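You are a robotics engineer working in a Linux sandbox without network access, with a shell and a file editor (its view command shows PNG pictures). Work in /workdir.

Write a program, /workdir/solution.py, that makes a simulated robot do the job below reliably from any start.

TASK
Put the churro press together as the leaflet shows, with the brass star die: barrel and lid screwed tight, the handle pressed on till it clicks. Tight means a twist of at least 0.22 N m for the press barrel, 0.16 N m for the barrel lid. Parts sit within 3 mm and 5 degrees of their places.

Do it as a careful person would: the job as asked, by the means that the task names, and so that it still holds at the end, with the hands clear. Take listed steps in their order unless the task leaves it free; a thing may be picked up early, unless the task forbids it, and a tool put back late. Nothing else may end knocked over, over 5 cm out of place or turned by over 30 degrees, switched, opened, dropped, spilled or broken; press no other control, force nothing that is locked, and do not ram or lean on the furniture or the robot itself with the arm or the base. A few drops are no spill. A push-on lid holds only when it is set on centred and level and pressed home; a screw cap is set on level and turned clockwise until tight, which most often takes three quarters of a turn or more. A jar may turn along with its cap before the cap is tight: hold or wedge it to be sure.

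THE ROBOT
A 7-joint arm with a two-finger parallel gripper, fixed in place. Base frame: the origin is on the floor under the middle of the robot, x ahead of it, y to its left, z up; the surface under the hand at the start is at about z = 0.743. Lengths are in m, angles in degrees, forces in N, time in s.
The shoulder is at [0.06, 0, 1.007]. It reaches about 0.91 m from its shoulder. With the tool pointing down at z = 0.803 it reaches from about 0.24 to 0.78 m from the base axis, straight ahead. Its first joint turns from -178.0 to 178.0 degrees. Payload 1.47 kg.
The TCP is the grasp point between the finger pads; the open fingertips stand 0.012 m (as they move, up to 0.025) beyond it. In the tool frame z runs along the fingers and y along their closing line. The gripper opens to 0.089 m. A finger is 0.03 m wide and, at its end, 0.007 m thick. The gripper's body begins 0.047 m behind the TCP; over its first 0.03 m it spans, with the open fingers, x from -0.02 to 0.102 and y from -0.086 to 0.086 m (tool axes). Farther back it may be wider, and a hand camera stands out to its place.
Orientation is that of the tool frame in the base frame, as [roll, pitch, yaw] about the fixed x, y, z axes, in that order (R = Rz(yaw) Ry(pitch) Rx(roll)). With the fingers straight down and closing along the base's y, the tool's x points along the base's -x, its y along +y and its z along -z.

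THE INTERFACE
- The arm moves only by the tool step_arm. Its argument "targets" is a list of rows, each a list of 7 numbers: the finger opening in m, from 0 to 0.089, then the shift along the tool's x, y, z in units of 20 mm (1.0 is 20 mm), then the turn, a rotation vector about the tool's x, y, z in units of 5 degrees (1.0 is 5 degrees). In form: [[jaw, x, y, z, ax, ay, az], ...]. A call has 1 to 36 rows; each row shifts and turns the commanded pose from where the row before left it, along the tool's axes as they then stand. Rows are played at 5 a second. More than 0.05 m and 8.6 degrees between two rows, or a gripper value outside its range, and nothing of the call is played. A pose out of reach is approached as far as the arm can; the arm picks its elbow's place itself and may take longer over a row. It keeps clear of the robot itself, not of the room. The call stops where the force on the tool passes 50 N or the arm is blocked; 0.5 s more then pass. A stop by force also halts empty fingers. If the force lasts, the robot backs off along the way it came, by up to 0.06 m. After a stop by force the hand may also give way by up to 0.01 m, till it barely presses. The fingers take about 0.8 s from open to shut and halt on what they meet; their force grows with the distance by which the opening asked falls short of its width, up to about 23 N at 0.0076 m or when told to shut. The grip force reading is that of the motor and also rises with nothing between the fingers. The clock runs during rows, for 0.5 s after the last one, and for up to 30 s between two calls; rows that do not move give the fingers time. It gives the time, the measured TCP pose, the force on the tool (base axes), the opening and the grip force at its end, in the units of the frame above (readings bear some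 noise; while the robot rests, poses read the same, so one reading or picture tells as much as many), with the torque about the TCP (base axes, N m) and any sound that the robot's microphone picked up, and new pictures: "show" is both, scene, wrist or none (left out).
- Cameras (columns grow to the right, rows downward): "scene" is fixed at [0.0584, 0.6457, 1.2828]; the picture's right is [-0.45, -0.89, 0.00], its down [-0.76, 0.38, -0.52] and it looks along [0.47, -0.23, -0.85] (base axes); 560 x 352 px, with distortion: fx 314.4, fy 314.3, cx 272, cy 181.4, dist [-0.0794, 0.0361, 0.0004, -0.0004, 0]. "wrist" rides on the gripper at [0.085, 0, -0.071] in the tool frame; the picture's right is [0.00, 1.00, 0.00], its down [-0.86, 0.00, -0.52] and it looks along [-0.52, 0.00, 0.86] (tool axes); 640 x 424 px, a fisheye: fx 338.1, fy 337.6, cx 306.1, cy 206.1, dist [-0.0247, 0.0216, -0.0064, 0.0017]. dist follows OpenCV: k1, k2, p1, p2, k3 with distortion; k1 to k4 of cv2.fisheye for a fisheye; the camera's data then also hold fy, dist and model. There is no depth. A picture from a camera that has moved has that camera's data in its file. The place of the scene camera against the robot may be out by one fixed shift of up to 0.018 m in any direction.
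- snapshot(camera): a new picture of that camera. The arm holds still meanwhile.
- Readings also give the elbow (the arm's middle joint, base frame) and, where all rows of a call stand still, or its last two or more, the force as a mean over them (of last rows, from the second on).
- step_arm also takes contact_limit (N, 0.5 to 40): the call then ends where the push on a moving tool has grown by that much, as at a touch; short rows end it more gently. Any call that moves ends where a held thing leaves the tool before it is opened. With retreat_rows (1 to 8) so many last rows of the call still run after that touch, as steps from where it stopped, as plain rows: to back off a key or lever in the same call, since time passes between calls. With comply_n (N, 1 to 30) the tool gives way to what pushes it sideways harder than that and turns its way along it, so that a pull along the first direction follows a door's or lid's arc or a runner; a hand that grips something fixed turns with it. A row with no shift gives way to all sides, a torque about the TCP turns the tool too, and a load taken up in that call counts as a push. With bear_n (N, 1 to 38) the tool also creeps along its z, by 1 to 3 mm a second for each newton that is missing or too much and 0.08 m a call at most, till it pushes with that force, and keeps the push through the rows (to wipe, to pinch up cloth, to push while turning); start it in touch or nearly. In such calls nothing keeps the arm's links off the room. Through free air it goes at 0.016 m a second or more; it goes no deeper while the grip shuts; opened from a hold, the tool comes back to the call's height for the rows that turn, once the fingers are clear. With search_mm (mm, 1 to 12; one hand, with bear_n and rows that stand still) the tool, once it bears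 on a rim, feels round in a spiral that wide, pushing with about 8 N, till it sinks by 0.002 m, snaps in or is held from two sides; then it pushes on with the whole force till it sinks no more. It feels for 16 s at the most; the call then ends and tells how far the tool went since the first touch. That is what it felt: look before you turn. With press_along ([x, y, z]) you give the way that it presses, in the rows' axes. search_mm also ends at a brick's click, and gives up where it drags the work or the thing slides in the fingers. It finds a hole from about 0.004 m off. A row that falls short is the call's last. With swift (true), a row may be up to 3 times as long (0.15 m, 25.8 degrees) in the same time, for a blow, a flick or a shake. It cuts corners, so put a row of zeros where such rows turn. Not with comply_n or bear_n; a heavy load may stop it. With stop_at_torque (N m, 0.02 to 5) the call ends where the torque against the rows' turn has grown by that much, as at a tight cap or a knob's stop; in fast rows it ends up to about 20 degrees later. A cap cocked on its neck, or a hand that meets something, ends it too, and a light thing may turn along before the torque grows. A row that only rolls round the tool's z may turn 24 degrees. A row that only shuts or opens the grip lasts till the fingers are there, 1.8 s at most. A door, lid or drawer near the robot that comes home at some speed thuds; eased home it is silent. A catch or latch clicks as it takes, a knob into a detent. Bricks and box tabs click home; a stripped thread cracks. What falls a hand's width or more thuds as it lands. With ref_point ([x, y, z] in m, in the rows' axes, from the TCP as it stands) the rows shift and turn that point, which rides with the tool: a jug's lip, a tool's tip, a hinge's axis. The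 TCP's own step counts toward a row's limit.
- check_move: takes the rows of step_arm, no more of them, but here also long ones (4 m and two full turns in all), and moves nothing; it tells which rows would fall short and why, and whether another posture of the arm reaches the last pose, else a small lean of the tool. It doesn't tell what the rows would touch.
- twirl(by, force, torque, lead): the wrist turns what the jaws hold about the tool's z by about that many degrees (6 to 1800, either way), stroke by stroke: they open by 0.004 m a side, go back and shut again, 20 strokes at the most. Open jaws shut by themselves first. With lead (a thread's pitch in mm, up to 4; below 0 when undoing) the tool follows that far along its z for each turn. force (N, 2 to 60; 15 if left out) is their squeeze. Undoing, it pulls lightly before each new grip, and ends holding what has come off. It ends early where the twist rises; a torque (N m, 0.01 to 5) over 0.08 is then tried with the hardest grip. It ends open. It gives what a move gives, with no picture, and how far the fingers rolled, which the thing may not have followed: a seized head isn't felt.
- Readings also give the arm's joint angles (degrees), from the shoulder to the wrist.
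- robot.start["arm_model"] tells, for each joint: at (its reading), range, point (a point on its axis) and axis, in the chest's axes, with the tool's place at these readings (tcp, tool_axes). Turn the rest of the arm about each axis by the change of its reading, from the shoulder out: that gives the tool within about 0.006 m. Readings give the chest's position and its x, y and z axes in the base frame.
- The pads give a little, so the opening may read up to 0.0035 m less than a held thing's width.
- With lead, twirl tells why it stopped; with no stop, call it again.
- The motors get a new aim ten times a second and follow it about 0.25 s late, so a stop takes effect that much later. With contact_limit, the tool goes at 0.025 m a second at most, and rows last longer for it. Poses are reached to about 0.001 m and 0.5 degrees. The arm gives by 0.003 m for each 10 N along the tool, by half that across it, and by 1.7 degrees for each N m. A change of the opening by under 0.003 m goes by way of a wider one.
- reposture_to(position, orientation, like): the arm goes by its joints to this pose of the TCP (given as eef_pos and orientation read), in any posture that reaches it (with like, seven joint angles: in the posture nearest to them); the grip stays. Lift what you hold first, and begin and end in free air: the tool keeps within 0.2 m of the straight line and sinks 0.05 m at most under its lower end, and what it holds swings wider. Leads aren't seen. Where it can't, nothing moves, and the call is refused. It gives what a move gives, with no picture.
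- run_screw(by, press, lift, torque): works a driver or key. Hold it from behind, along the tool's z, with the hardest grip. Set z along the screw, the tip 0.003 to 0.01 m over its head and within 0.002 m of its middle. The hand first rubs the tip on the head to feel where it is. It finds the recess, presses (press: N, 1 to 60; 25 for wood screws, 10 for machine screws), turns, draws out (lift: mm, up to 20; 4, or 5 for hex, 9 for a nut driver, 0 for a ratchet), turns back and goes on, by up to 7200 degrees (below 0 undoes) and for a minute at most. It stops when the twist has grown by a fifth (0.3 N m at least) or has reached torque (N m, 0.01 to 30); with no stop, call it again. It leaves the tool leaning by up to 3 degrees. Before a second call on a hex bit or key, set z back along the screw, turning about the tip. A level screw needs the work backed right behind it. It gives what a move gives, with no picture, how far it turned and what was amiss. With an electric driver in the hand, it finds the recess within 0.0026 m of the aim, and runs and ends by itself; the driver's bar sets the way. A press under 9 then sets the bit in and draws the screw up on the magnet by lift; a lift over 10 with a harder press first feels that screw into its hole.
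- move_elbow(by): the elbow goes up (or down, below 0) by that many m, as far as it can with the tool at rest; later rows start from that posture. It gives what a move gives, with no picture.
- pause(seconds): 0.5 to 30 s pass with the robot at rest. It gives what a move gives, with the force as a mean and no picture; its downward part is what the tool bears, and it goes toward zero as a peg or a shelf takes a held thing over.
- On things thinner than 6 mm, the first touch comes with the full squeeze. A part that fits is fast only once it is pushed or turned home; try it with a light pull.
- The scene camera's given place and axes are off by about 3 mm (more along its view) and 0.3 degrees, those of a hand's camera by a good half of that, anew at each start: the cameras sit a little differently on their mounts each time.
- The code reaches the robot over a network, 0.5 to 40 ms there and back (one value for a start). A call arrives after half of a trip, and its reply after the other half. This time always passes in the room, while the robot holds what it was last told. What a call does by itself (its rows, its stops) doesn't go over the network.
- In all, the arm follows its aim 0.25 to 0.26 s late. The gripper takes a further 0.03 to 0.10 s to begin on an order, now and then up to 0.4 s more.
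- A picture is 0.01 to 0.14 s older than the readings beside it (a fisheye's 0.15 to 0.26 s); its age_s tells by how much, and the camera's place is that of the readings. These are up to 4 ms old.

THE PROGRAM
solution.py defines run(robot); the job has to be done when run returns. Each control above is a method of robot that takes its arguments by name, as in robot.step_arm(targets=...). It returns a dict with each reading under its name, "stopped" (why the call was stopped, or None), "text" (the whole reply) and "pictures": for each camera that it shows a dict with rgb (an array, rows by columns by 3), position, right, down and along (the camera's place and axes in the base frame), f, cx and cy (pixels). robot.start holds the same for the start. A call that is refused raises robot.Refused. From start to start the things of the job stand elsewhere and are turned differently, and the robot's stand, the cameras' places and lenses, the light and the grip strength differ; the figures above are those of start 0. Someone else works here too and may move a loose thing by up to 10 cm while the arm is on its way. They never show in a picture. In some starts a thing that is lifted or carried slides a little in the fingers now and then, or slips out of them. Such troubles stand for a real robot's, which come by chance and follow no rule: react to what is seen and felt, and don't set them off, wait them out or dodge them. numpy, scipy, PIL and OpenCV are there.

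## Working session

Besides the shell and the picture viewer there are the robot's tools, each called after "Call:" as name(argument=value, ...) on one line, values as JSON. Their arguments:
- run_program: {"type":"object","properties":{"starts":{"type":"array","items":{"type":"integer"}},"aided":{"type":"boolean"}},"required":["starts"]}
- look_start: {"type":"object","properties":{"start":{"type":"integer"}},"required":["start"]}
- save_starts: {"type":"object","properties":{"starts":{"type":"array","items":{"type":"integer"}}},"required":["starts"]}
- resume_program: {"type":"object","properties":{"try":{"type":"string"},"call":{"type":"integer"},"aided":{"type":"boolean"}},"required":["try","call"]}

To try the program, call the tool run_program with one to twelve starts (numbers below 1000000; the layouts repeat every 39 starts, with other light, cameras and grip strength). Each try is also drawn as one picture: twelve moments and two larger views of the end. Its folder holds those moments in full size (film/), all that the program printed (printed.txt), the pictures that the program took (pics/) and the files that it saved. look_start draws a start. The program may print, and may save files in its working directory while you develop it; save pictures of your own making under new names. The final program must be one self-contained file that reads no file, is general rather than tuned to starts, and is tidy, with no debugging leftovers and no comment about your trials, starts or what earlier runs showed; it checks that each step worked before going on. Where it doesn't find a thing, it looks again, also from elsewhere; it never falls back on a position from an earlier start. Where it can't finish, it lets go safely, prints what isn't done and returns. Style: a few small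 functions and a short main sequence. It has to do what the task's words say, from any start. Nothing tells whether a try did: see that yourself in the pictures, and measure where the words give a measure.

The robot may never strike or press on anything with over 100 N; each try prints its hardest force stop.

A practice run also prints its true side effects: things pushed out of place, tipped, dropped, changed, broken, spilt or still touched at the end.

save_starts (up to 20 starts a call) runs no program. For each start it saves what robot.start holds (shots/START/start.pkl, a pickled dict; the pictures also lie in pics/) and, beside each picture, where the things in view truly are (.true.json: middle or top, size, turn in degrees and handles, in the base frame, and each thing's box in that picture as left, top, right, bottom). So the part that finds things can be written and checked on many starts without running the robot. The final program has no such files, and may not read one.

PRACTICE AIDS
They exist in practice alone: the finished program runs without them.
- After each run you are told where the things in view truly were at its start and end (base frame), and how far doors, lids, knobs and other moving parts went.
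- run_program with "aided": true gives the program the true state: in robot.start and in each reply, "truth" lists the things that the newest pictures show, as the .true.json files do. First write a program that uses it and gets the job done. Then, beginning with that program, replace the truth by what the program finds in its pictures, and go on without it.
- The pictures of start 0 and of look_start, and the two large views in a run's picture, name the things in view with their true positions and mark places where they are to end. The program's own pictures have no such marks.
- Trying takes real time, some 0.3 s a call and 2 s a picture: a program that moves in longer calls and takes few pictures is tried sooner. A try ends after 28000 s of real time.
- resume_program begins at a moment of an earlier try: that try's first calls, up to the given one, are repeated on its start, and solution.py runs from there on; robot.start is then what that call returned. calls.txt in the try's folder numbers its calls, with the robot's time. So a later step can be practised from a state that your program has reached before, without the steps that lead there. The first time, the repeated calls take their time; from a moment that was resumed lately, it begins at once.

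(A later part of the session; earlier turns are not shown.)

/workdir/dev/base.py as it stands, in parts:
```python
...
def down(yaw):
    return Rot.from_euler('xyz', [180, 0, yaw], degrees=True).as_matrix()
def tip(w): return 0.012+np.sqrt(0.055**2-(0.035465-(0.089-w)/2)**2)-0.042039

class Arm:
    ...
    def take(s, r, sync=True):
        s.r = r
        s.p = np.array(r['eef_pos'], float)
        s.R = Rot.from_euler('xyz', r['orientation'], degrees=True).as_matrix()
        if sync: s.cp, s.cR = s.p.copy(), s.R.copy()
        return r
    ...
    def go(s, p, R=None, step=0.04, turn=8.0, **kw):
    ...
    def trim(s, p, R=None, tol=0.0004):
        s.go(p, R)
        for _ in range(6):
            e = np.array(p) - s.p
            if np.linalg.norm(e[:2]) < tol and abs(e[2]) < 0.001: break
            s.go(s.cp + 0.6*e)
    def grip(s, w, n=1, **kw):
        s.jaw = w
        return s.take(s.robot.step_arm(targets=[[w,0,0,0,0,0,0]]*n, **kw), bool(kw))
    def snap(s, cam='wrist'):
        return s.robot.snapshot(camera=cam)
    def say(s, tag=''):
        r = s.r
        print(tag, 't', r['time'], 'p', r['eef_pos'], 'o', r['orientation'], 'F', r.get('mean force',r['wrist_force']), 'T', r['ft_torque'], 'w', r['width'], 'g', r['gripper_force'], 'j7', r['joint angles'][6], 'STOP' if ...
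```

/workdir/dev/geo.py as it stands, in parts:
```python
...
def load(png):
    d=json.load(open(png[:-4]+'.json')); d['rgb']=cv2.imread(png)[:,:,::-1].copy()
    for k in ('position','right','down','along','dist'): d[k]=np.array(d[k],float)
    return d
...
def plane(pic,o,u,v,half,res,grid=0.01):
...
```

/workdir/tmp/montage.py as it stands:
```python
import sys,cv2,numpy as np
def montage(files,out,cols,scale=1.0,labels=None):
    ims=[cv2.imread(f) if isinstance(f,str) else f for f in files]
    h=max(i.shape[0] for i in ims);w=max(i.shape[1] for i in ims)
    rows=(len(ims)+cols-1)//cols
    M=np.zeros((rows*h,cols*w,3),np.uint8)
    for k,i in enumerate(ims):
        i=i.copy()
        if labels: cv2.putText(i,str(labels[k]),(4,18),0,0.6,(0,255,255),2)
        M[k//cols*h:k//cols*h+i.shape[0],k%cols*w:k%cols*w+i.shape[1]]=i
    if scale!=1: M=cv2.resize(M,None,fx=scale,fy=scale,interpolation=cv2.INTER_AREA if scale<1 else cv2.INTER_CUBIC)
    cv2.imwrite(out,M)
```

```bash
cd /workdir; ls runs/010_start30/film runs/010_start30/pics; cat runs/010_start30/calls.txt | tail -12;  python3 -c "
import cv2,glob,sys
sys.path.insert(0,'tmp')
from montage import *
fs=sorted(glob.glob('runs/010_start30/film/*'))
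ims=[cv2.imread(f) for f in fs]
print([i.shape for i in ims][:2])
montage([i[int(.15*i.shape[0]):int(.8*i.shape[0]),int(.62*i.shape[1]):int(.95*i.shape[1])] for i in ims[:12]],'tmp/l0.png',6,1.4,labels=[f[-10:-4] for f in fs])
"
```

```text
runs/010_start30/film:
00_0s.png
01_6s.png
02_17s.png
03_23s.png
04_49s.png
05_55s.png
06_66s.png
07_84s.png
08_99s.png
09_106s.png
10_125s.png
11_127s.png

runs/010_start30/pics:
086_wrist.json
086_wrist.png
088_wrist.json
088_wrist.png
090_wrist.json
090_wrist.png
093_wrist.json
093_wrist.png
095_wrist.json
095_wrist.png
68 107.2 s snapshot
69 109.2 s step_arm
70 117.6 s twirl
71 117.6 s snapshot
72 120.5 s twirl
73 120.6 s snapshot
74 122.6 s twirl
75 122.6 s snapshot
76 124.7 s twirl
77 124.7 s snapshot
78 126.8 s twirl
79 126.8 s snapshot
[(400, 640, 3), (400, 640, 3)]
```

View /workdir/tmp/l0.png

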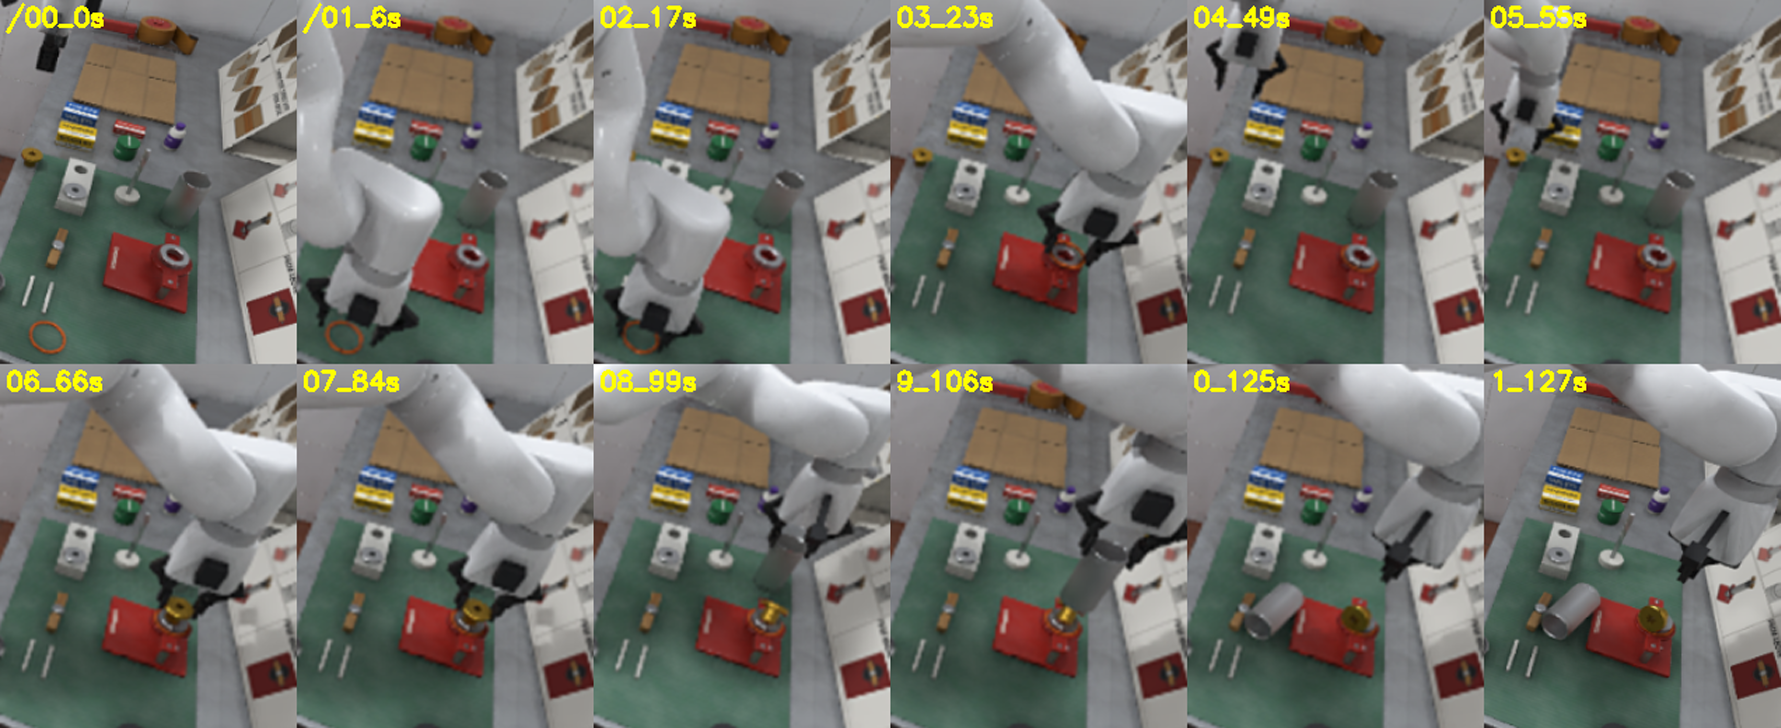

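```bash
cd /workdir; cat > dev/x2.py <<'E'
def run(robot):
    a = Arm(robot)
    def tr(*names):
        T={t['name']:t for t in a.snap().get('truth',[])}
        for n in names: print('   TRUTH',n,T.get(n) and (T[n]['centre'],T[n]['yaw'],T[n]['tilt']))
    def pick(xy,ztip,w,yaw,hi=0.95,op=None):
        a.go([*a.p[:2],hi]); a.jaw=op or min(0.089,w+0.016); a.go([*xy,hi],down(yaw))
        z=ztip+tip(w); a.trim([*xy,z+0.025]); a.trim([*xy,z]); a.grip(0); a.go([*xy,hi]); a.grip(0,3); a.say('lifted')
    n=np.array([0.624,0.185])
    pick([0.462,-0.023],0.7436,0.059,90)
    a.go([*n,0.95]); a.trim([*n,0.833])
    a.go([*n,0.815],step=0.003,contact_limit=3); a.say('down'); tr('barrel seal')
    if a.p[2]>0.821: a.grip(0,3,bear_n=5,search_mm=3); a.say('search'); tr('barrel seal')
    a.grip(0.072); a.go([*n,0.88]); tr('barrel seal')
    pick([0.331,0.396],0.764,0.046,90)
    a.go([*n,0.95]); a.trim([*n,0.809+0.024+tip(0.046)+0.003])
    a.go([*n,0.809+tip(0.046)-0.004],step=0.003,contact_limit=4); a.say('down'); tr('star die')
    if a.p[2]>0.836: a.grip(0,3,bear_n=5,search_mm=3); a.say('search'); tr('star die')
    a.grip(0.06); a.go([*n,0.88]); tr('star die','barrel seal')
    pick([0.639,0.353],0.825,0.056,-90,hi=0.96)
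    a.go([*n,0.96],down(90)); a.trim([*n,0.816+0.082+tip(0.056)+0.004])
    a.go([*n,0.795+0.082+tip(0.056)],step=0.003,contact_limit=5); a.say('down'); tr('press barrel')
    for k in range(5):
        a.take(robot.twirl(by=200,force=20,torque=0.3,lead=3)); a.say('twirl')
        tr('press barrel','churro press stand')
        if a.r['stopped']: print(a.r['stopped']); break
    a.jaw=0.075
    pick([0.543,0.374],0.855,0.010,-90,hi=1.05,op=0.03)
    a.go([*n,1.05],down(90)); a.trim([*n,0.911+0.112+tip(0.01)+0.003]); tr('press plunger')
    a.go([*n,0.817+0.112+tip(0.01)-0.003],step=0.004,contact_limit=4); a.say('down'); tr('press plunger')
    if a.p[2]>0.97: a.grip(0,3,bear_n=5,search_mm=3); a.say('search'); tr('press plunger')
    a.grip(0.03); a.go([*n,1.0]); tr('press plunger')
    pick([0.595,-0.048],0.752,0.058,90,hi=1.0)
    a.go([*n,1.0],down(90)); a.trim([*n,0.949+0.009+tip(0.058)+0.003]); tr('barrel lid')
    a.go([*n,0.90+0.009+tip(0.058)],step=0.003,contact_limit=4); a.say('down'); tr('barrel lid')
    if a.p[2]>0.95: a.grip(0,3,bear_n=5,search_mm=3); a.say('search'); tr('barrel lid')
    for k in range(5):
        a.take(robot.twirl(by=200,force=20,torque=0.22,lead=3)); a.say('twirl')
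        tr('barrel lid','press barrel','churro press stand')
        if a.r['stopped']: print(a.r['stopped']); break
    a.jaw=0.075
    pick([0.437,0.165],0.746,0.022,87,hi=1.0)
    a.go([*n,1.0],down(90)); a.trim([*n,0.949+0.003+tip(0.022)+0.003]); tr('wooden handle','press plunger')
    a.go([*n,0.93+0.003+tip(0.022)],step=0.002,contact_limit=4); a.say('down'); tr('wooden handle')
    a.go([*n,0.92+0.003+tip(0.022)],step=0.002,contact_limit=30); a.say('press'); tr('wooden handle','press plunger')
    a.grip(0.04); a.go([*n,1.02]); tr('wooden handle','press plunger','barrel lid')
E
cat dev/base.py dev/x2.py > solution.py
```

```text
(no output)
```

Call:
run_program(starts=[30], aided=true)

```text
start 30: the program ran to its end; ended at 310 s after 173 calls; force stops 0; side effects: none; picture: runs/011_start30/film.png
truly, at the start (base frame, m): churro press stand middle [0.599, 0.185, 0.776], turned -90.0 degrees; barrel seal middle [0.462, -0.023, 0.745], turned -98.0 degrees; star die middle [0.331, 0.396, 0.756], turned 123.0 degrees; press plunger middle [0.543, 0.374, 0.809], turned -57.0 degrees; drip dish middle [0.342, 0.034, 0.751], turned -90.0 degrees; press barrel middle [0.639, 0.353, 0.798], turned -170.0 degrees; barrel lid middle [0.595, -0.048, 0.754], turned -140.0 degrees; wooden handle middle [0.437, 0.165, 0.753], turned -93.0 degrees; round die middle [0.439, 0.31, 0.763], turned -90.0 degrees; scourer pack middle [0.409, 0.525, 0.757], turned 3.0 degrees; descaler tub middle [0.524, 0.528, 0.76], turned -84.0 degrees; tablet pack middle [0.404, 0.615, 0.758], turned -2.0 degrees
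truly, at the end (base frame, m): churro press stand middle [0.599, 0.185, 0.776], turned -90.0 degrees; barrel seal middle [0.624, 0.185, 0.799], turned -99.0 degrees; drip dish middle [0.342, 0.034, 0.751], turned -90.0 degrees; press barrel middle [0.624, 0.185, 0.856], turned -1.0 degrees; barrel lid middle [0.624, 0.185, 0.915], turned -139.0 degrees; wooden handle middle [0.624, 0.185, 0.948], turned -90.0 degrees; churro press leaflet middle [0.847, 0.259, 0.873], turned -84.0 degrees; round die middle [0.439, 0.31, 0.763], turned -90.0 degrees; descaler tub middle [0.524, 0.528, 0.76], turned -84.0 degrees
truly, parts that move: brown carton right wall turns from 90 (shut) to 0 (open) degrees: 2 at the start, 2 to 2 on the way, 2 at the end; brown carton back bottom flap turns from 90 (shut) to 0 (open) degrees: 0 at the start, 0 to 0 on the way, 0 at the end
irl t 221.1 p [0.6235, 0.1849, 0.9376] o [180.0, -0.1, -109.9] F [-0.12, 0.08, 0.0] T [0.0, 0.02, 0.02] w 0.072 g 0.2 j7 123.8   {'fingers rolled': 200.0, 'strokes': 2}
   TRUTH barrel lid ([0.624, 0.185, 0.919], 20.0, 0)
   TRUTH press barrel ([0.624, 0.185, 0.856], 7.0, 0)
   TRUTH churro press stand ([0.599, 0.185, 0.776], -90.0, 0)
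twirl t 237.3 p [0.6234, 0.1848, 0.9364] o [180.0, -0.1, -130.0] F [-0.11, 0.12, 0.0] T [0.02, -0.02, 0.0] w 0.072 g 0.0 j7 143.2   {'fingers rolled': 200.0, 'strokes': 2}
   TRUTH barrel lid ([0.624, 0.185, 0.917], 180.0, 0)
   TRUTH press barrel ([0.624, 0.185, 0.856], 7.0, 0)
   TRUTH churro press stand ([0.599, 0.185, 0.776], -90.0, 0)
twirl t 254.5 p [0.6236, 0.1853, 0.935] o [-179.8, -0.2, -150.0] F [0.1, 0.01, -0.1] T [-0.01, -0.01, -0.02] w 0.072 g 0.0 j7 162.6   {'fingers rolled': 200.0, 'strokes': 2}
   TRUTH barrel lid ([0.624, 0.185, 0.916], -21.0, 0)
   TRUTH press barrel ([0.624, 0.185, 0.856], 7.0, 0)
   TRUTH churro press stand ([0.599, 0.185, 0.776], -90.0, 0)
twirl t 277.4 p [0.6237, 0.185, 0.9344] o [-179.7, -0.1, -28.6] F [0.24, 0.34, -0.14] T [0.01, 0.02, 0.06] w 0.072 g 0.1 j7 46.5 STOP the twist at the wrist rose to the torque asked for {'fingers rolled': 110.0, 'strokes': 3}
   TRUTH barrel lid ([0.624, 0.185, 0.915], -139.0, 0)
   TRUTH press barrel ([0.624, 0.185, 0.856], -1.0, 0)
   TRUTH churro press stand ([0.599, 0.185, 0.776], -90.0, 0)
the twist at the wrist rose to the torque asked for
lifted t 297.3 p [0.4374, 0.1636, 0.9997] o [180.0, -0.1, 86.8] F [0.35, 0.06, -0.53] T [-0.03, -0.02, 0.0] w 0.0218 g 28.0 j7 -64.8   
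   TRUTH wooden handle ([0.624, 0.186, 0.962], -90.0, 0)
   TRUTH press plunger ([0.624, 0.185, 0.883], 123.0, 0)
down t 305.3 p [0.6239, 0.1848, 0.9656] o [180.0, 0.2, 89.7] F [-0.6, -0.8, 0.5] T [-0.01, -0.01, 0.02] w 0.0218 g 28.5 j7 -70.0 STOP stopped in row 10: the force on the tool changed by as much as was asked; the commanded pose now lies on the row's line, as far along as the tool got {'heard': 'snap'}
   TRUTH wooden handle ([0.624, 0.186, 0.948], -90.0, 0)
press t 307.6 p [0.6242, 0.1857, 0.9569] o [179.6, 0.0, 89.8] F [-3.5, -0.1, 10.8] T [-0.03, 0.19, -0.01] w 0.0218 g 27.7 j7 -70.0   
   TRUTH wooden handle ([0.624, 0.185, 0.948], -90.0, 0)
   TRUTH press plunger ([0.624, 0.185, 0.883], 123.0, 0)
   TRUTH wooden handle ([0.624, 0.185, 0.948], -90.0, 0)
   TRUTH press plunger ([0.624, 0.185, 0.883], 123.0, 0)
   TRUTH barrel lid ([0.624, 0.185, 0.915], -139.0, 0)
```

```bash
cd /workdir; sed 's/; the commanded pose now lies.*got//; s/the force on the tool changed by as much as was asked/touch/' $(ls -d runs/* | tail -1)/printed.txt | head -c 5200
```

```text
lifted t 19.4 p [0.4619, -0.024, 0.9499] o [-180.0, 0.0, 89.8] F [0.0, -0.28, -0.08] T [0.03, -0.02, -0.01] w 0.0585 g 27.3 j7 -89.5   
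down t 28.3 p [0.624, 0.1852, 0.8294] o [-180.0, 0.0, 89.8] F [-0.6, -0.1, -0.4] T [0.02, 0.0, -0.02] w 0.0585 g 26.8 j7 -76.0 STOP stopped in row 4: touch 
   TRUTH barrel seal ([0.624, 0.186, 0.81], -98.0, 2)
search t 31.7 p [0.6236, 0.1848, 0.8186] o [-180.0, 0.0, 89.8] F [-1.2, -0.48, 2.94] T [-0.03, 0.01, -0.03] w 0.0585 g 27.6 j7 -76.1 STOP stopped in row 3: it sank and bears again, or is held from two sides; the commanded pose is now the measured one {'the tool went since the first touch': [-0.0006, -0.0008, -0.0109]}
   TRUTH barrel seal ([0.624, 0.185, 0.799], -99.0, 0)
   TRUTH barrel seal ([0.624, 0.185, 0.799], -99.0, 0)
lifted t 49.0 p [0.3311, 0.3964, 0.95] o [180.0, -0.1, 89.8] F [-0.08, -0.02, -1.75] T [0.02, 0.02, 0.01] w 0.0452 g 27.4 j7 -33.9   
down t 56.2 p [0.6239, 0.1849, 0.8326] o [-179.9, 0.0, 89.8] F [-0.8, -0.7, 0.7] T [-0.02, 0.07, -0.02] w 0.0452 g 27.8 j7 -75.4 STOP stopped in row 11: touch 
   TRUTH star die ([0.624, 0.185, 0.802], 123.0, 0)
   TRUTH star die ([0.624, 0.185, 0.801], 123.0, 0)
   TRUTH barrel seal ([0.624, 0.185, 0.799], -99.0, 0)
lifted t 76.1 p [0.6378, 0.353, 0.9612] o [-179.7, 0.0, -89.7] F [-0.03, -0.41, -1.69] T [-0.02, 0.02, 0.04] w 0.0549 g 28.0 j7 112.2   
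down t 89.7 p [0.6236, 0.185, 0.9117] o [-179.9, -0.1, 90.0] F [0.2, 0.4, -2.4] T [0.01, 0.06, 0.01] w 0.0549 g 27.9 j7 -74.9 STOP stopped in row 6: touch 
   TRUTH press barrel ([0.624, 0.185, 0.862], 10.0, 0)
twirl t 98.1 p [0.6234, 0.1851, 0.9099] o [-179.9, 0.0, -109.8] F [-0.21, 0.05, -0.41] T [-0.01, 0.0, -0.01] w 0.0699 g 0.0 j7 118.9   {'fingers rolled': 200.0, 'strokes': 2}
   TRUTH press barrel ([0.624, 0.185, 0.86], 170.0, 0)
   TRUTH churro press stand ([0.599, 0.185, 0.776], -90.0, 0)
twirl t 114.9 p [0.6237, 0.1854, 0.9086] o [-179.7, 0.0, -130.1] F [0.09, -0.26, 0.05] T [0.03, 0.02, 0.0] w 0.0699 g 0.0 j7 140.2   {'fingers rolled': 200.0, 'strokes': 2}
   TRUTH press barrel ([0.624, 0.185, 0.859], -30.0, 0)
   TRUTH churro press stand ([0.599, 0.185, 0.776], -90.0, 0)
twirl t 131.7 p [0.6231, 0.185, 0.9071] o [-179.9, 0.1, -150.1] F [0.14, 0.01, -0.12] T [0.0, -0.01, 0.0] w 0.0699 g 0.1 j7 160.7   {'fingers rolled': 200.0, 'strokes': 2}
   TRUTH press barrel ([0.624, 0.185, 0.857], 129.0, 0)
   TRUTH churro press stand ([0.599, 0.185, 0.776], -90.0, 0)
twirl t 155.4 p [0.6235, 0.1855, 0.906] o [179.8, 0.0, -48.4] F [-0.07, 0.11, 0.06] T [0.0, 0.02, 0.02] w 0.0696 g 0.1 j7 64.8 STOP the twist at the wrist rose to the torque asked for {'fingers rolled': 132.0, 'strokes': 3}
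   TRUTH press barrel ([0.624, 0.185, 0.856], 7.0, 0)
   TRUTH churro press stand ([0.599, 0.185, 0.776], -90.0, 0)
the twist at the wrist rose to the torque asked for
lifted t 174.4 p [0.5426, 0.3737, 1.0485] o [179.9, -0.1, -89.8] F [-0.28, -0.13, -0.94] T [0.01, -0.01, -0.04] w 0.0098 g 28.1 j7 126.0   
   TRUTH press plunger ([0.624, 0.185, 0.98], 123.0, 0)
down t 187.0 p [0.6246, 0.1851, 0.9545] o [180.0, 0.1, 90.2] F [-0.9, -0.5, -0.4] T [-0.03, -0.02, 0.01] w 0.0098 g 27.8 j7 -68.1 STOP stopped in row 26: touch 
   TRUTH press plunger ([0.624, 0.185, 0.883], 123.0, 0)
   TRUTH press plunger ([0.624, 0.185, 0.883], 123.0, 0)
lifted t 205.3 p [0.5944, -0.0493, 0.9987] o [179.9, -0.1, 90.1] F [0.04, -0.22, -0.72] T [-0.01, -0.03, -0.02] w 0.0577 g 28.0 j7 -94.4   
   TRUTH barrel lid ([0.624, 0.185, 0.963], -140.0, 0)
down t 212.7 p [0.6236, 0.1852, 0.9391] o [-180.0, -0.1, 90.1] F [0.5, 0.8, -0.3] T [-0.01, 0.0, 0.01] w 0.0577 g 27.7 j7 -67.7 STOP stopped in row 17: touch 
   TRUTH barrel lid ([0.624, 0.185, 0.921], -140.0, 0)
twirl t 221.1 p [0.6235, 0.1849, 0.9376] o [180.0, -0.1, -109.9] F [-0.12, 0.08, 0.0] T [0.0, 0.02, 0.02] w 0.072 g 0.2 j7 123.8   {'fingers rolled': 200.0, 'strokes': 2}
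   TRUTH barrel lid ([0.624, 0.185, 0.919], 20.0, 0)
   TRUTH press barrel ([0.624, 0.185, 0.856], 7.0, 0)
   TRUTH churro press stand ([0.599, 0.185, 0.776], -90.0, 0)
twirl t 237.3 p [0.6234, 0.1848, 0.9364] o [180.0, -0.1, -130.0] F [-0.11, 0.12, 0.0] T [0.02, -0.02, 0.0] w 0.072 g 0.0 j7 143.2   {'fingers rolled': 200.0, 'strokes': 2}
   TRUTH barrel lid ([0.624, 0.185, 0.917], 180.0, 0)
   TRUTH press barrel ([0.624, 0.185, 0.856], 7.0, 0)
   TRUTH churro press stand ([0.599, 0.185, 0.776], -90.0, 0)
twirl t 254.5 p [0.6236, 0.1853, 0.935] o [-179.8, -0.2, -150.0] F [0.1, 0.01, -0.1] T [-0.01, -0.01, -0.02] w 0.072 g 0.0 j7 162.6   {'fingers rolled': 200.0, 'strokes': 2}
   TRUTH barrel lid ([0.624, 0.185, 0.916], -21.0, 0)
   TRUTH press barrel ([0.624, 0.185, 0.856], 7.0, 0)
   TRUTH churro press stand ([0.599, 0.185, 0.776], -90.0, 0)
twirl t 277.4 p [0.6237, 0.185, 0.9344] o [-179.7, -0.1, -28.6] F [0.24, 0.34, -0.14] T [0.01, 0.02, 0.06] w 0.072 g 0.1 j7 46.5 STOP the twist at the wrist rose to the torque asked for {'fingers rolled': 110.0, 'strokes': 3}
   TRUTH barrel lid ([0.624, 0.185, 0.915], -139.0, 0)
   TRUTH press barrel ([0.624, 0.185, 0.856], -1.0, 0)
   TRUTH churro press stand ([0.599, 0.185, 0.776], -90.0, 0)
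the twist at the wrist rose to the torque asked for
l
```

```bash
cd /workdir; cat > dev/x2.py <<'E'
def run(robot):
    a = Arm(robot)
    def tr(*names,snap=True):
        T={t['name']:t for t in (a.snap() if snap else a.r).get('truth',[])}
        print('   TRUTH',[(n[-6:],T.get(n) and (T[n]['centre'],T[n]['yaw'],T[n]['tilt'])) for n in names])
    def pick(xy,ztip,w,yaw,hi=0.95,op=None):
        a.go([*a.p[:2],hi]); a.jaw=op or min(0.089,w+0.016); a.go([*xy,hi],down(yaw))
        z=ztip+tip(w); a.trim([*xy,z+0.025]); a.go([*xy,z]); a.grip(0); a.go([*xy,hi]); a.grip(0,3); a.say('lifted')
    if abs(a.p[0]-0.2479)<0.002:
        sc=robot.start['pictures']['scene']
        p=sc['position']+0.3*sc['along']+[0,0,-0.07]
        for yaw,w in ((63,0.089),(153,0.089),(153,0.0),(153,0.046)):
            a.jaw=w; a.go(p,down(yaw)); a.grip(w); a.say('shape'); a.snap('scene')
        c=np.array([0.359,0.443]); e=lambda y:np.array([np.cos(np.radians(y)),np.sin(np.radians(y))])
        n=c+0.025*e(44)
        a.jaw=0.07; a.go([*n,0.95],down(134)); a.trim([*n,0.7985+tip(0.049)]); a.grip(0); a.say('grip'); 
        a.go([*n,0.862],step=0.008); a.grip(0,3); a.say('lifted'); tr('churro press stand')
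        for y in (-30,-60,-90):
            a.go([*(c+0.025*e(44+y)),0.862],down(134+y),turn=5)
        a.say('turned'); tr('churro press stand')
        a.go([*a.cp[:2],0.81],step=0.004,contact_limit=12); a.say('set'); a.grip(0.07); a.go([*a.cp[:2],0.95]); tr('churro press stand')
        return
    n=np.array([0.624,0.185])
    pick([0.342,0.034],0.747,0.058,90,hi=0.85)
    d=n-[0.076,0]
    a.go([*d,0.85],down(180)); a.go([*d,0.753+0.004+tip(0.058)+0.006]); a.go([*d,0.753+tip(0.058)],step=0.003,contact_limit=3); a.say('set'); a.grip(0.072); a.go([*d,0.85]); tr('drip dish')
    pick([0.462,-0.023],0.7436,0.059,90)
    a.go([*n,0.95]); a.trim([*n,0.833])
    a.go([*n,0.815],step=0.003,contact_limit=3); a.say('down')
    if a.p[2]>0.821: a.grip(0,3,bear_n=5,search_mm=3); a.say('search')
    a.grip(0.072); a.go([*n,0.88])
    pick([0.639,0.353],0.825,0.056,90,hi=0.96)
    a.go([*n,0.96],down(90)); a.trim([*n,0.809+0.082+tip(0.056)+0.004])
    a.go([*n,0.795+0.082+tip(0.056)],step=0.003,contact_limit=5); a.say('down'); tr('press barrel')
    a.take(robot.twirl(by=1000,force=20,torque=0.1,lead=3)); a.say('twirl'); tr('press barrel','churro press stand')
    a.grip(0.07); a.go(a.cp,down(170)); a.grip(0)
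    for k in range(24):
        a.go(a.cp,a.cR@Rot.from_euler('z',2,degrees=True).as_matrix())
        print(k,a.r['orientation'][2],a.r['ft_torque'][2],a.r.get('heard'),end=' '); tr('press barrel','churro press stand',snap=False)
    a.grip(0.07); a.go([*n,0.98]); tr('press barrel','churro press stand')
    R=down(180)@Rot.from_euler('y',-20,degrees=True).as_matrix()
    print(R[:,2])
    def pose(s): return np.array([n[0]-s,n[1],0.7555])-R@[-0.015,0,0.0242]-[0,0,0.0102]*np.array(0)+[0,0,0.0102]
    a.jaw=0.0; a.go(pose(0.12)+[0,0,0.15],R); a.go(pose(0.12)+[0,0,0.02]); a.go(pose(0.12),step=0.004,contact_limit=3); a.say('ready'); tr('drip dish')
    a.go(pose(0.025),step=0.004,contact_limit=4); a.say('pushed'); tr('drip dish','churro press stand'); a.snap('scene')
    a.go(pose(0.08)+[0,0,0.01]); tr('drip dish')
E
cat dev/base.py dev/x2.py > solution.py
```

```text
(no output)
```

Call:
run_program(starts=[0,30], aided=true)

```text
start 0: the program ran to its end; ended at 35 s after 32 calls; force stops 0; side effects: none; picture: runs/012_start0/film.png
truly, at the start (base frame, m): churro press stand middle [0.359, 0.443, 0.776], turned -46.0 degrees; barrel seal middle [0.318, 0.302, 0.75], turned -54.0 degrees; star die middle [0.053, 0.429, 0.758], turned 117.0 degrees; press plunger middle [0.171, 0.699, 0.806], turned -155.0 degrees; drip dish middle [0.158, 0.329, 0.751], turned -65.0 degrees; press barrel middle [0.209, 0.405, 0.798], turned -139.0 degrees; barrel lid middle [0.448, 0.316, 0.754], turned 5.0 degrees; wooden handle middle [0.305, 0.194, 0.753], turned 121.0 degrees; round die middle [0.162, 0.459, 0.763], turned -45.0 degrees; scourer pack middle [-0.011, 0.59, 0.757], turned 48.0 degrees; descaler tub middle [0.068, 0.673,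 0.76], turned -39.0 degrees; churro press leaflet middle [0.489, 0.707, 0.873], turned -44.0 degrees
truly, at the end (base frame, m): churro press stand middle [0.359, 0.442, 0.776], turned -47.0 degrees; barrel seal middle [0.318, 0.302, 0.75], turned -54.0 degrees; star die middle [0.053, 0.429, 0.758], turned 117.0 degrees; press plunger middle [0.171, 0.699, 0.806], turned -155.0 degrees; drip dish middle [0.158, 0.329, 0.751], turned -65.0 degrees; press barrel middle [0.209, 0.405, 0.798], turned -139.0 degrees; barrel lid middle [0.448, 0.316, 0.754], turned 5.0 degrees; wooden handle middle [0.305, 0.194, 0.753], turned 121.0 degrees; round die middle [0.162, 0.459, 0.763], turned -45.0 degrees; churro press leaflet middle [0.489, 0.707, 0.873], turned -44.0 degrees; descaler tub middle [0.068, 0.673, 0.76], turned -39.0 degrees
shape t 4.3 p [0.1984, 0.5763, 0.9562] o [179.9, 0.0, 63.0] F [0.0, -0.04, -0.16] T [0.0, 0.02, 0.0] w 0.089 g 0.1 j7 15.0   
shape t 8.0 p [0.1996, 0.5745, 0.9575] o [179.9, 0.2, 152.9] F [0.31, 0.06, -0.11] T [0.02, -0.01, 0.02] w 0.089 g 0.0 j7 -71.6   
shape t 10.4 p [0.1996, 0.5745, 0.9575] o [179.9, 0.2, 152.8] F [0.27, 0.15, 0.17] T [0.0, 0.01, -0.03] w 0.0 g 18.4 j7 -71.6   
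shape t 12.5 p [0.1996, 0.5745, 0.9575] o [179.9, 0.2, 152.8] F [0.11, 0.0, -0.06] T [0.0, 0.0, -0.01] w 0.0466 g 0.0 j7 -71.6   
grip t 21.5 p [0.3774, 0.4603, 0.8214] o [179.9, -0.1, 134.1] F [-0.07, -0.02, 0.32] T [0.12, -0.17, 0.0] w 0.0479 g 23.5 j7 -75.9   
lifted t 24.2 p [0.3783, 0.4624, 0.8509] o [179.5, -0.2, 134.1] F [-0.15, -0.05, -0.15] T [0.04, 0.0, 0.02] w 0.0 g 13.4 j7 -76.1   
   TRUTH [(' stand', ([0.359, 0.442, 0.776], -47.0, 0))]
turned t 29.8 p [0.3765, 0.425, 0.8618] o [180.0, 0.3, 44.1] F [0.8, 0.2, -0.4] T [0.02, 0.02, 0.01] w 0.0 g 13.5 j7 7.9   
   TRUTH [(' stand', ([0.359, 0.442, 0.776], -47.0, 0))]
set t 32.4 p [0.3762, 0.4258, 0.8333] o [-179.9, 0.0, 44.3] F [-0.4, -0.4, 1.2] T [0.01, 0.0, -0.04] w 0.0 g 14.0 j7 7.8 STOP stopped in row 10: the force on the tool changed by as much as was asked; the commanded pose now lies on the row's line, as far along as the tool got 
   TRUTH [(' stand', ([0.359, 0.442, 0.776], -47.0, 0))]

start 30: the program ran to its end; ended at 167 s after 97 calls; force stops 1, the hardest at 50 N; side effects: none; picture: runs/012_start30/film.png
truly, at the start (base frame, m): churro press stand middle [0.599, 0.185, 0.776], turned -90.0 degrees; barrel seal middle [0.462, -0.023, 0.745], turned -98.0 degrees; star die middle [0.331, 0.396, 0.756], turned 123.0 degrees; press plunger middle [0.543, 0.374, 0.809], turned -57.0 degrees; drip dish middle [0.342, 0.034, 0.751], turned -90.0 degrees; press barrel middle [0.639, 0.353, 0.798], turned -170.0 degrees; barrel lid middle [0.595, -0.048, 0.754], turned -140.0 degrees; wooden handle middle [0.437, 0.165, 0.753], turned -93.0 degrees; round die middle [0.439, 0.31, 0.763], turned -90.0 degrees; scourer pack middle [0.409, 0.525, 0.757], turned 3.0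 degrees; descaler tub middle [0.524, 0.528, 0.76], turned -84.0 degrees; tablet pack middle [0.404, 0.615, 0.758], turned -2.0 degrees
truly, at the end (base frame, m): churro press stand middle [0.6, 0.184, 0.776], turned -91.0 degrees; barrel seal middle [0.624, 0.183, 0.799], turned -100.0 degrees; star die middle [0.331, 0.396, 0.756], turned 123.0 degrees; press plunger middle [0.543, 0.374, 0.809], turned -57.0 degrees; drip dish middle [0.575, 0.179, 0.763], turned -1.0 degrees; press barrel middle [0.625, 0.183, 0.856], turned 179.0 degrees; barrel lid middle [0.595, -0.048, 0.754], turned -140.0 degrees; wooden handle middle [0.437, 0.165, 0.753], turned -93.0 degrees; round die middle [0.439, 0.31, 0.763], turned -90.0 degrees; churro press leaflet middle [0.847, 0.259, 0.873], turned -84.0 degrees; descaler tub middle [0.524, 0.528, 0.76], turned -84.0 degrees; scourer pack middle [0.409, 0.525, 0.757], turned 3.0 degrees; test strip pack middle [0.524, 0.615, 0.752], turned 1.0 degrees; rinse aid bottle middle [0.624, 0.61, 0.773], turned -86.0 degrees; tablet pack middle [0.404, 0.615, 0.758], turned -2.0 degrees
[0.599, 0.184, 0.776], -91.0, 0))]
11 165.1 0.09 None    TRUTH [('barrel', ([0.624, 0.184, 0.856], 179.0, 0)), (' stand', ([0.599, 0.184, 0.776], -91.0, 0))]
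12 165.0 0.3 None    TRUTH [('barrel', ([0.624, 0.184, 0.856], 179.0, 0)), (' stand', ([0.599, 0.184, 0.776], -91.0, 0))]
13 165.0 0.32 None    TRUTH [('barrel', ([0.624, 0.184, 0.856], 179.0, 0)), (' stand', ([0.599, 0.184, 0.776], -91.0, 0))]
14 165.0 0.28 None    TRUTH [('barrel', ([0.624, 0.184, 0.856], 179.0, 0)), (' stand', ([0.599, 0.184, 0.776], -91.0, 0))]
15 165.0 0.27 None    TRUTH [('barrel', ([0.624, 0.184, 0.856], 179.0, 0)), (' stand', ([0.599, 0.184, 0.776], -91.0, 0))]
16 165.0 0.28 None    TRUTH [('barrel', ([0.624, 0.184, 0.856], 179.0, 0)), (' stand', ([0.599, 0.184, 0.776], -91.0, 0))]
17 165.0 0.31 None    TRUTH [('barrel', ([0.624, 0.184, 0.856], 179.0, 0)), (' stand', ([0.599, 0.184, 0.776], -91.0, 0))]
18 164.9 0.3 None    TRUTH [('barrel', ([0.624, 0.184, 0.856], 179.0, 0)), (' stand', ([0.599, 0.184, 0.776], -91.0, 0))]
19 164.9 0.22 None    TRUTH [('barrel', ([0.624, 0.184, 0.856], 179.0, 0)), (' stand', ([0.599, 0.184, 0.776], -91.0, 0))]
20 164.9 0.26 None    TRUTH [('barrel', ([0.624, 0.184, 0.856], 179.0, 0)), (' stand', ([0.599, 0.184, 0.776], -91.0, 0))]
21 164.9 0.24 None    TRUTH [('barrel', ([0.624, 0.184, 0.856], 179.0, 0)), (' stand', ([0.599, 0.184, 0.776], -91.0, 0))]
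22 164.9 0.22 None    TRUTH [('barrel', ([0.624, 0.184, 0.856], 179.0, 0)), (' stand', ([0.599, 0.184, 0.776], -91.0, 0))]
23 164.9 0.24 None    TRUTH [('barrel', ([0.624, 0.184, 0.856], 179.0, 0)), (' stand', ([0.599, 0.184, 0.776], -91.0, 0))]
   TRUTH [('barrel', ([0.624, 0.184, 0.856], 179.0, 0)), (' stand', ([0.599, 0.184, 0.776], -91.0, 0))]
[ 3.42020143e-01  7.31937686e-17 -9.39692621e-01]
ready t 162.7 p [0.4814, 0.1865, 0.7822] o [-179.9, 19.9, -137.2] F [0.1, 0.3, 0.8] T [0.0, 0.05, -0.01] w 0.0 g 22.7 j7 105.1   {'stops so far': '1, the hardest at 50 N'}
   TRUTH [('p dish', ([0.549, 0.182, 0.763], -1.0, 0))]
pushed t 166.0 p [0.5278, 0.1857, 0.7813] o [-179.9, 19.9, -137.3] F [0.2, -0.4, -0.2] T [0.01, 0.01, -0.02] w 0.0 g 22.3 j7 104.8 STOP stopped in row 14: the force on the tool changed by as much as was asked; the commanded pose now lies on the row's line, as far along as the tool got {'stops so far': '1, the hardest at 50 N'}
   TRUTH [('p dish', ([0.575, 0.179, 0.763], -1.0, 0)), (' stand', ([0.6, 0.184, 0.776], -91.0, 0))]
   TRUTH [('p dish', ([0.575, 0.179, 0.763], -1.0, 0))]
```

```bash
cd /workdir; sed 's/; the commanded pose now lies.*got//; s/the force on the tool changed by as much as was asked/touch/' $(ls -d runs/* | tail -1)/printed.txt | head -c 4000
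```

```text
lifted t 14.8 p [0.3419, 0.0343, 0.8498] o [-180.0, 0.1, 89.9] F [0.06, -0.13, -0.43] T [-0.03, 0.01, 0.01] w 0.0582 g 27.4 j7 -77.6   
set t 19.6 p [0.548, 0.1839, 0.7828] o [-179.9, 0.1, 179.7] F [0.2, 0.7, 0.2] T [0.01, 0.01, 0.01] w 0.0582 g 27.9 j7 -162.9 STOP stopped in row 2: touch 
   TRUTH [('p dish', ([0.548, 0.184, 0.763], 0.0, 0))]
lifted t 36.3 p [0.4645, -0.0221, 0.95] o [-179.8, 0.0, 90.4] F [-0.02, -0.31, 0.08] T [-0.03, 0.02, 0.04] w 0.0585 g 28.1 j7 -89.8   
down t 46.8 p [0.6245, 0.1858, 0.825] o [-179.8, 0.0, 90.4] F [-0.2, -0.3, -0.1] T [-0.01, 0.03, 0.02] w 0.0585 g 26.6 j7 -76.5 STOP stopped in row 5: touch 
search t 58.1 p [0.6228, 0.1849, 0.8187] o [179.9, -0.4, 90.6] F [0.21, 0.98, 4.53] T [-0.03, 0.0, -0.01] w 0.0581 g 27.8 j7 -76.6 STOP stopped in row 3: it sank and bears again, or is held from two sides; the commanded pose is now the measured one {'the tool went since the first touch': [-0.0016, -0.0009, 0.0001]}
lifted t 71.2 p [0.6378, 0.3524, 0.9606] o [179.8, 0.1, 90.1] F [0.03, -0.03, -1.69] T [-0.03, 0.02, -0.01] w 0.0552 g 27.9 j7 -60.1   
down t 77.3 p [0.6236, 0.1851, 0.9104] o [179.9, 0.1, 90.1] F [0.1, -0.8, -1.9] T [0.0, 0.04, 0.04] w 0.0552 g 27.6 j7 -74.7 STOP stopped in row 4: touch 
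   TRUTH [('barrel', ([0.624, 0.185, 0.862], -170.0, 0))]
twirl t 125.3 p [0.6241, 0.1849, 0.9046] o [179.8, -0.4, -35.6] F [0.2, 0.05, -0.03] T [0.01, 0.01, -0.02] w 0.0693 g 0.0 j7 50.4 STOP the twist at the wrist rose to the torque asked for {'fingers rolled': 724.0, 'strokes': 6}
   TRUTH [('barrel', ([0.624, 0.185, 0.856], 180.0, 0)), (' stand', ([0.599, 0.185, 0.776], -90.0, 0))]
0 169.1 0.57 None    TRUTH [('barrel', ([0.624, 0.185, 0.856], 180.0, 0)), (' stand', ([0.599, 0.185, 0.776], -90.0, 0))]
1 167.3 0.52 None    TRUTH [('barrel', ([0.624, 0.185, 0.856], 180.0, 0)), (' stand', ([0.599, 0.185, 0.776], -90.0, 0))]
2 165.2 0.38 None    TRUTH [('barrel', ([0.624, 0.184, 0.856], 179.0, 0)), (' stand', ([0.599, 0.184, 0.776], -91.0, 0))]
3 165.2 0.29 None    TRUTH [('barrel', ([0.624, 0.184, 0.856], 179.0, 0)), (' stand', ([0.599, 0.184, 0.776], -91.0, 0))]
4 165.2 0.19 None    TRUTH [('barrel', ([0.624, 0.184, 0.856], 179.0, 0)), (' stand', ([0.599, 0.184, 0.776], -91.0, 0))]
5 165.1 0.24 None    TRUTH [('barrel', ([0.624, 0.184, 0.856], 179.0, 0)), (' stand', ([0.599, 0.184, 0.776], -91.0, 0))]
6 165.1 0.19 None    TRUTH [('barrel', ([0.624, 0.184, 0.856], 179.0, 0)), (' stand', ([0.599, 0.184, 0.776], -91.0, 0))]
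7 165.1 0.16 None    TRUTH [('barrel', ([0.624, 0.184, 0.856], 179.0, 0)), (' stand', ([0.599, 0.184, 0.776], -91.0, 0))]
8 165.1 0.31 None    TRUTH [('barrel', ([0.624, 0.184, 0.856], 179.0, 0)), (' stand', ([0.599, 0.184, 0.776], -91.0, 0))]
9 165.1 0.25 None    TRUTH [('barrel', ([0.624, 0.184, 0.856], 179.0, 0)), (' stand', ([0.599, 0.184, 0.776], -91.0, 0))]
10 165.1 0.14 None    TRUTH [('barrel', ([0.624, 0.184, 0.856], 179.0, 0)), (' stand', ([0.599, 0.184, 0.776], -91.0, 0))]
11 165.1 0.09 None    TRUTH [('barrel', ([0.624, 0.184, 0.856], 179.0, 0)), (' stand', ([0.599, 0.184, 0.776], -91.0, 0))]
12 165.0 0.3 None    TRUTH [('barrel', ([0.624, 0.184, 0.856], 179.0, 0)), (' stand', ([0.599, 0.184, 0.776], -91.0, 0))]
13 165.0 0.32 None    TRUTH [('barrel', ([0.624, 0.184, 0.856], 179.0, 0)), (' stand', ([0.599, 0.184, 0.776], -91.0, 0))]
14 165.0 0.28 None    TRUTH [('barrel', ([0.624, 0.184, 0.856], 179.0, 0)), (' stand', ([0.599, 0.184, 0.776], -91.0, 0))]
15 165.0 0.27 None    TRUTH [('barrel', ([0.624, 0.184, 0.856], 179.0, 0)), (' stand', ([0.599, 0.184, 0.776], -91.0, 0))]
16 165.0 0.28 None    TRUTH [('barrel', ([0.624, 0.184, 0.856], 179.0, 0)), (' stand', ([0.599, 0.184, 0.776], -91.0, 0))]
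17 165.0 0.31 None    TRUTH [('barrel', ([0.624, 0.184, 0.856], 179.0, 0)), (' stand', ([0.599, 0.184, 0.776], -91.0, 0))]
18 164.9 0.3 None    TRUTH [('barrel', ([0.624, 0.184, 0.856], 179.0, 0)), (' stand', ([0.599, 0.184, 0.776], -91.0, 0))]
19 164.9 0.22 None    TRUTH [('barrel',
```

```bash
cd /workdir; python3 - <<'E'
import sys,glob; sys.path[:0]=['dev','tmp']
from geo import *; from montage import *
fs=sorted(glob.glob('runs/012_start0/pics/*scene.png'))[1:]; P=[load(f) for f in fs]
u=np.array([np.cos(np.radians(63)),np.sin(np.radians(63)),0])
ims=[plane(p,[0.199,0.575,0.957+0.09],u,[0,0,1],(0.13,0.13),0.0005,0.02) for p in P[:3]]
montage(ims,'tmp/l0.png',3)
# mount constancy
from scipy.spatial.transform import Rotation as Rot
import re
L=[l for l in open('runs/006_start30/printed.txt') if l.startswith('go')]
fs=sorted(glob.glob('runs/006_start30/pics/*wrist.png'))[1:]
for l,f in zip(L,fs):
    p=np.array(eval(re.search(r' p (\[.*?\])',l)[1])); o=eval(re.search(r' o (\[.*?\])',l)[1]); R=Rot.from_euler('xyz',o,degrees=True).as_matrix(); d=load(f)
    print(np.round(R.T@(d['position']-p)*1000,2),np.round(R.T@d['along'],4),np.round(R.T@d['right'],4),d['age_s'])
E
```

```text
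[ 84.83  -0.44 -70.13] [-5.166e-01 -1.000e-04  8.563e-01] [6.e-04 1.e+00 4.e-04] 0.204
[ 84.48  -0.76 -70.15] [-5.165e-01 -2.000e-04  8.564e-01] [4.e-04 1.e+00 5.e-04] 0.22
[ 84.15  -0.67 -70.25] [-5.172e-01 -8.000e-04  8.559e-01] [-3.e-04  1.e+00  8.e-04] 0.216
[ 84.37  -0.62 -69.63] [-5.168e-01 -7.000e-04  8.561e-01] [-0.0000e+00  1.0001e+00  9.0000e-04] 0.232
[ 84.88  -0.59 -69.52] [-5.175e-01 -2.000e-04  8.558e-01] [-2.e-04  1.e+00  1.e-04] 0.212
[ 84.85   0.57 -69.71] [-0.5172 -0.0009  0.8559] [-4.e-04  1.e+00  8.e-04] 0.226
[ 84.76  -1.32 -69.64] [-0.5164  0.0012  0.8563] [ 8.e-04  1.e+00 -9.e-04] 0.215
[ 84.76  -0.87 -69.98] [-0.5164  0.0013  0.8563] [ 6.0e-04  1.0e+00 -1.2e-03] 0.204
[ 84.21  -0.59 -70.23] [-0.5173 -0.      0.8559] [1.e-04 1.e+00 0.e+00] 0.233
```

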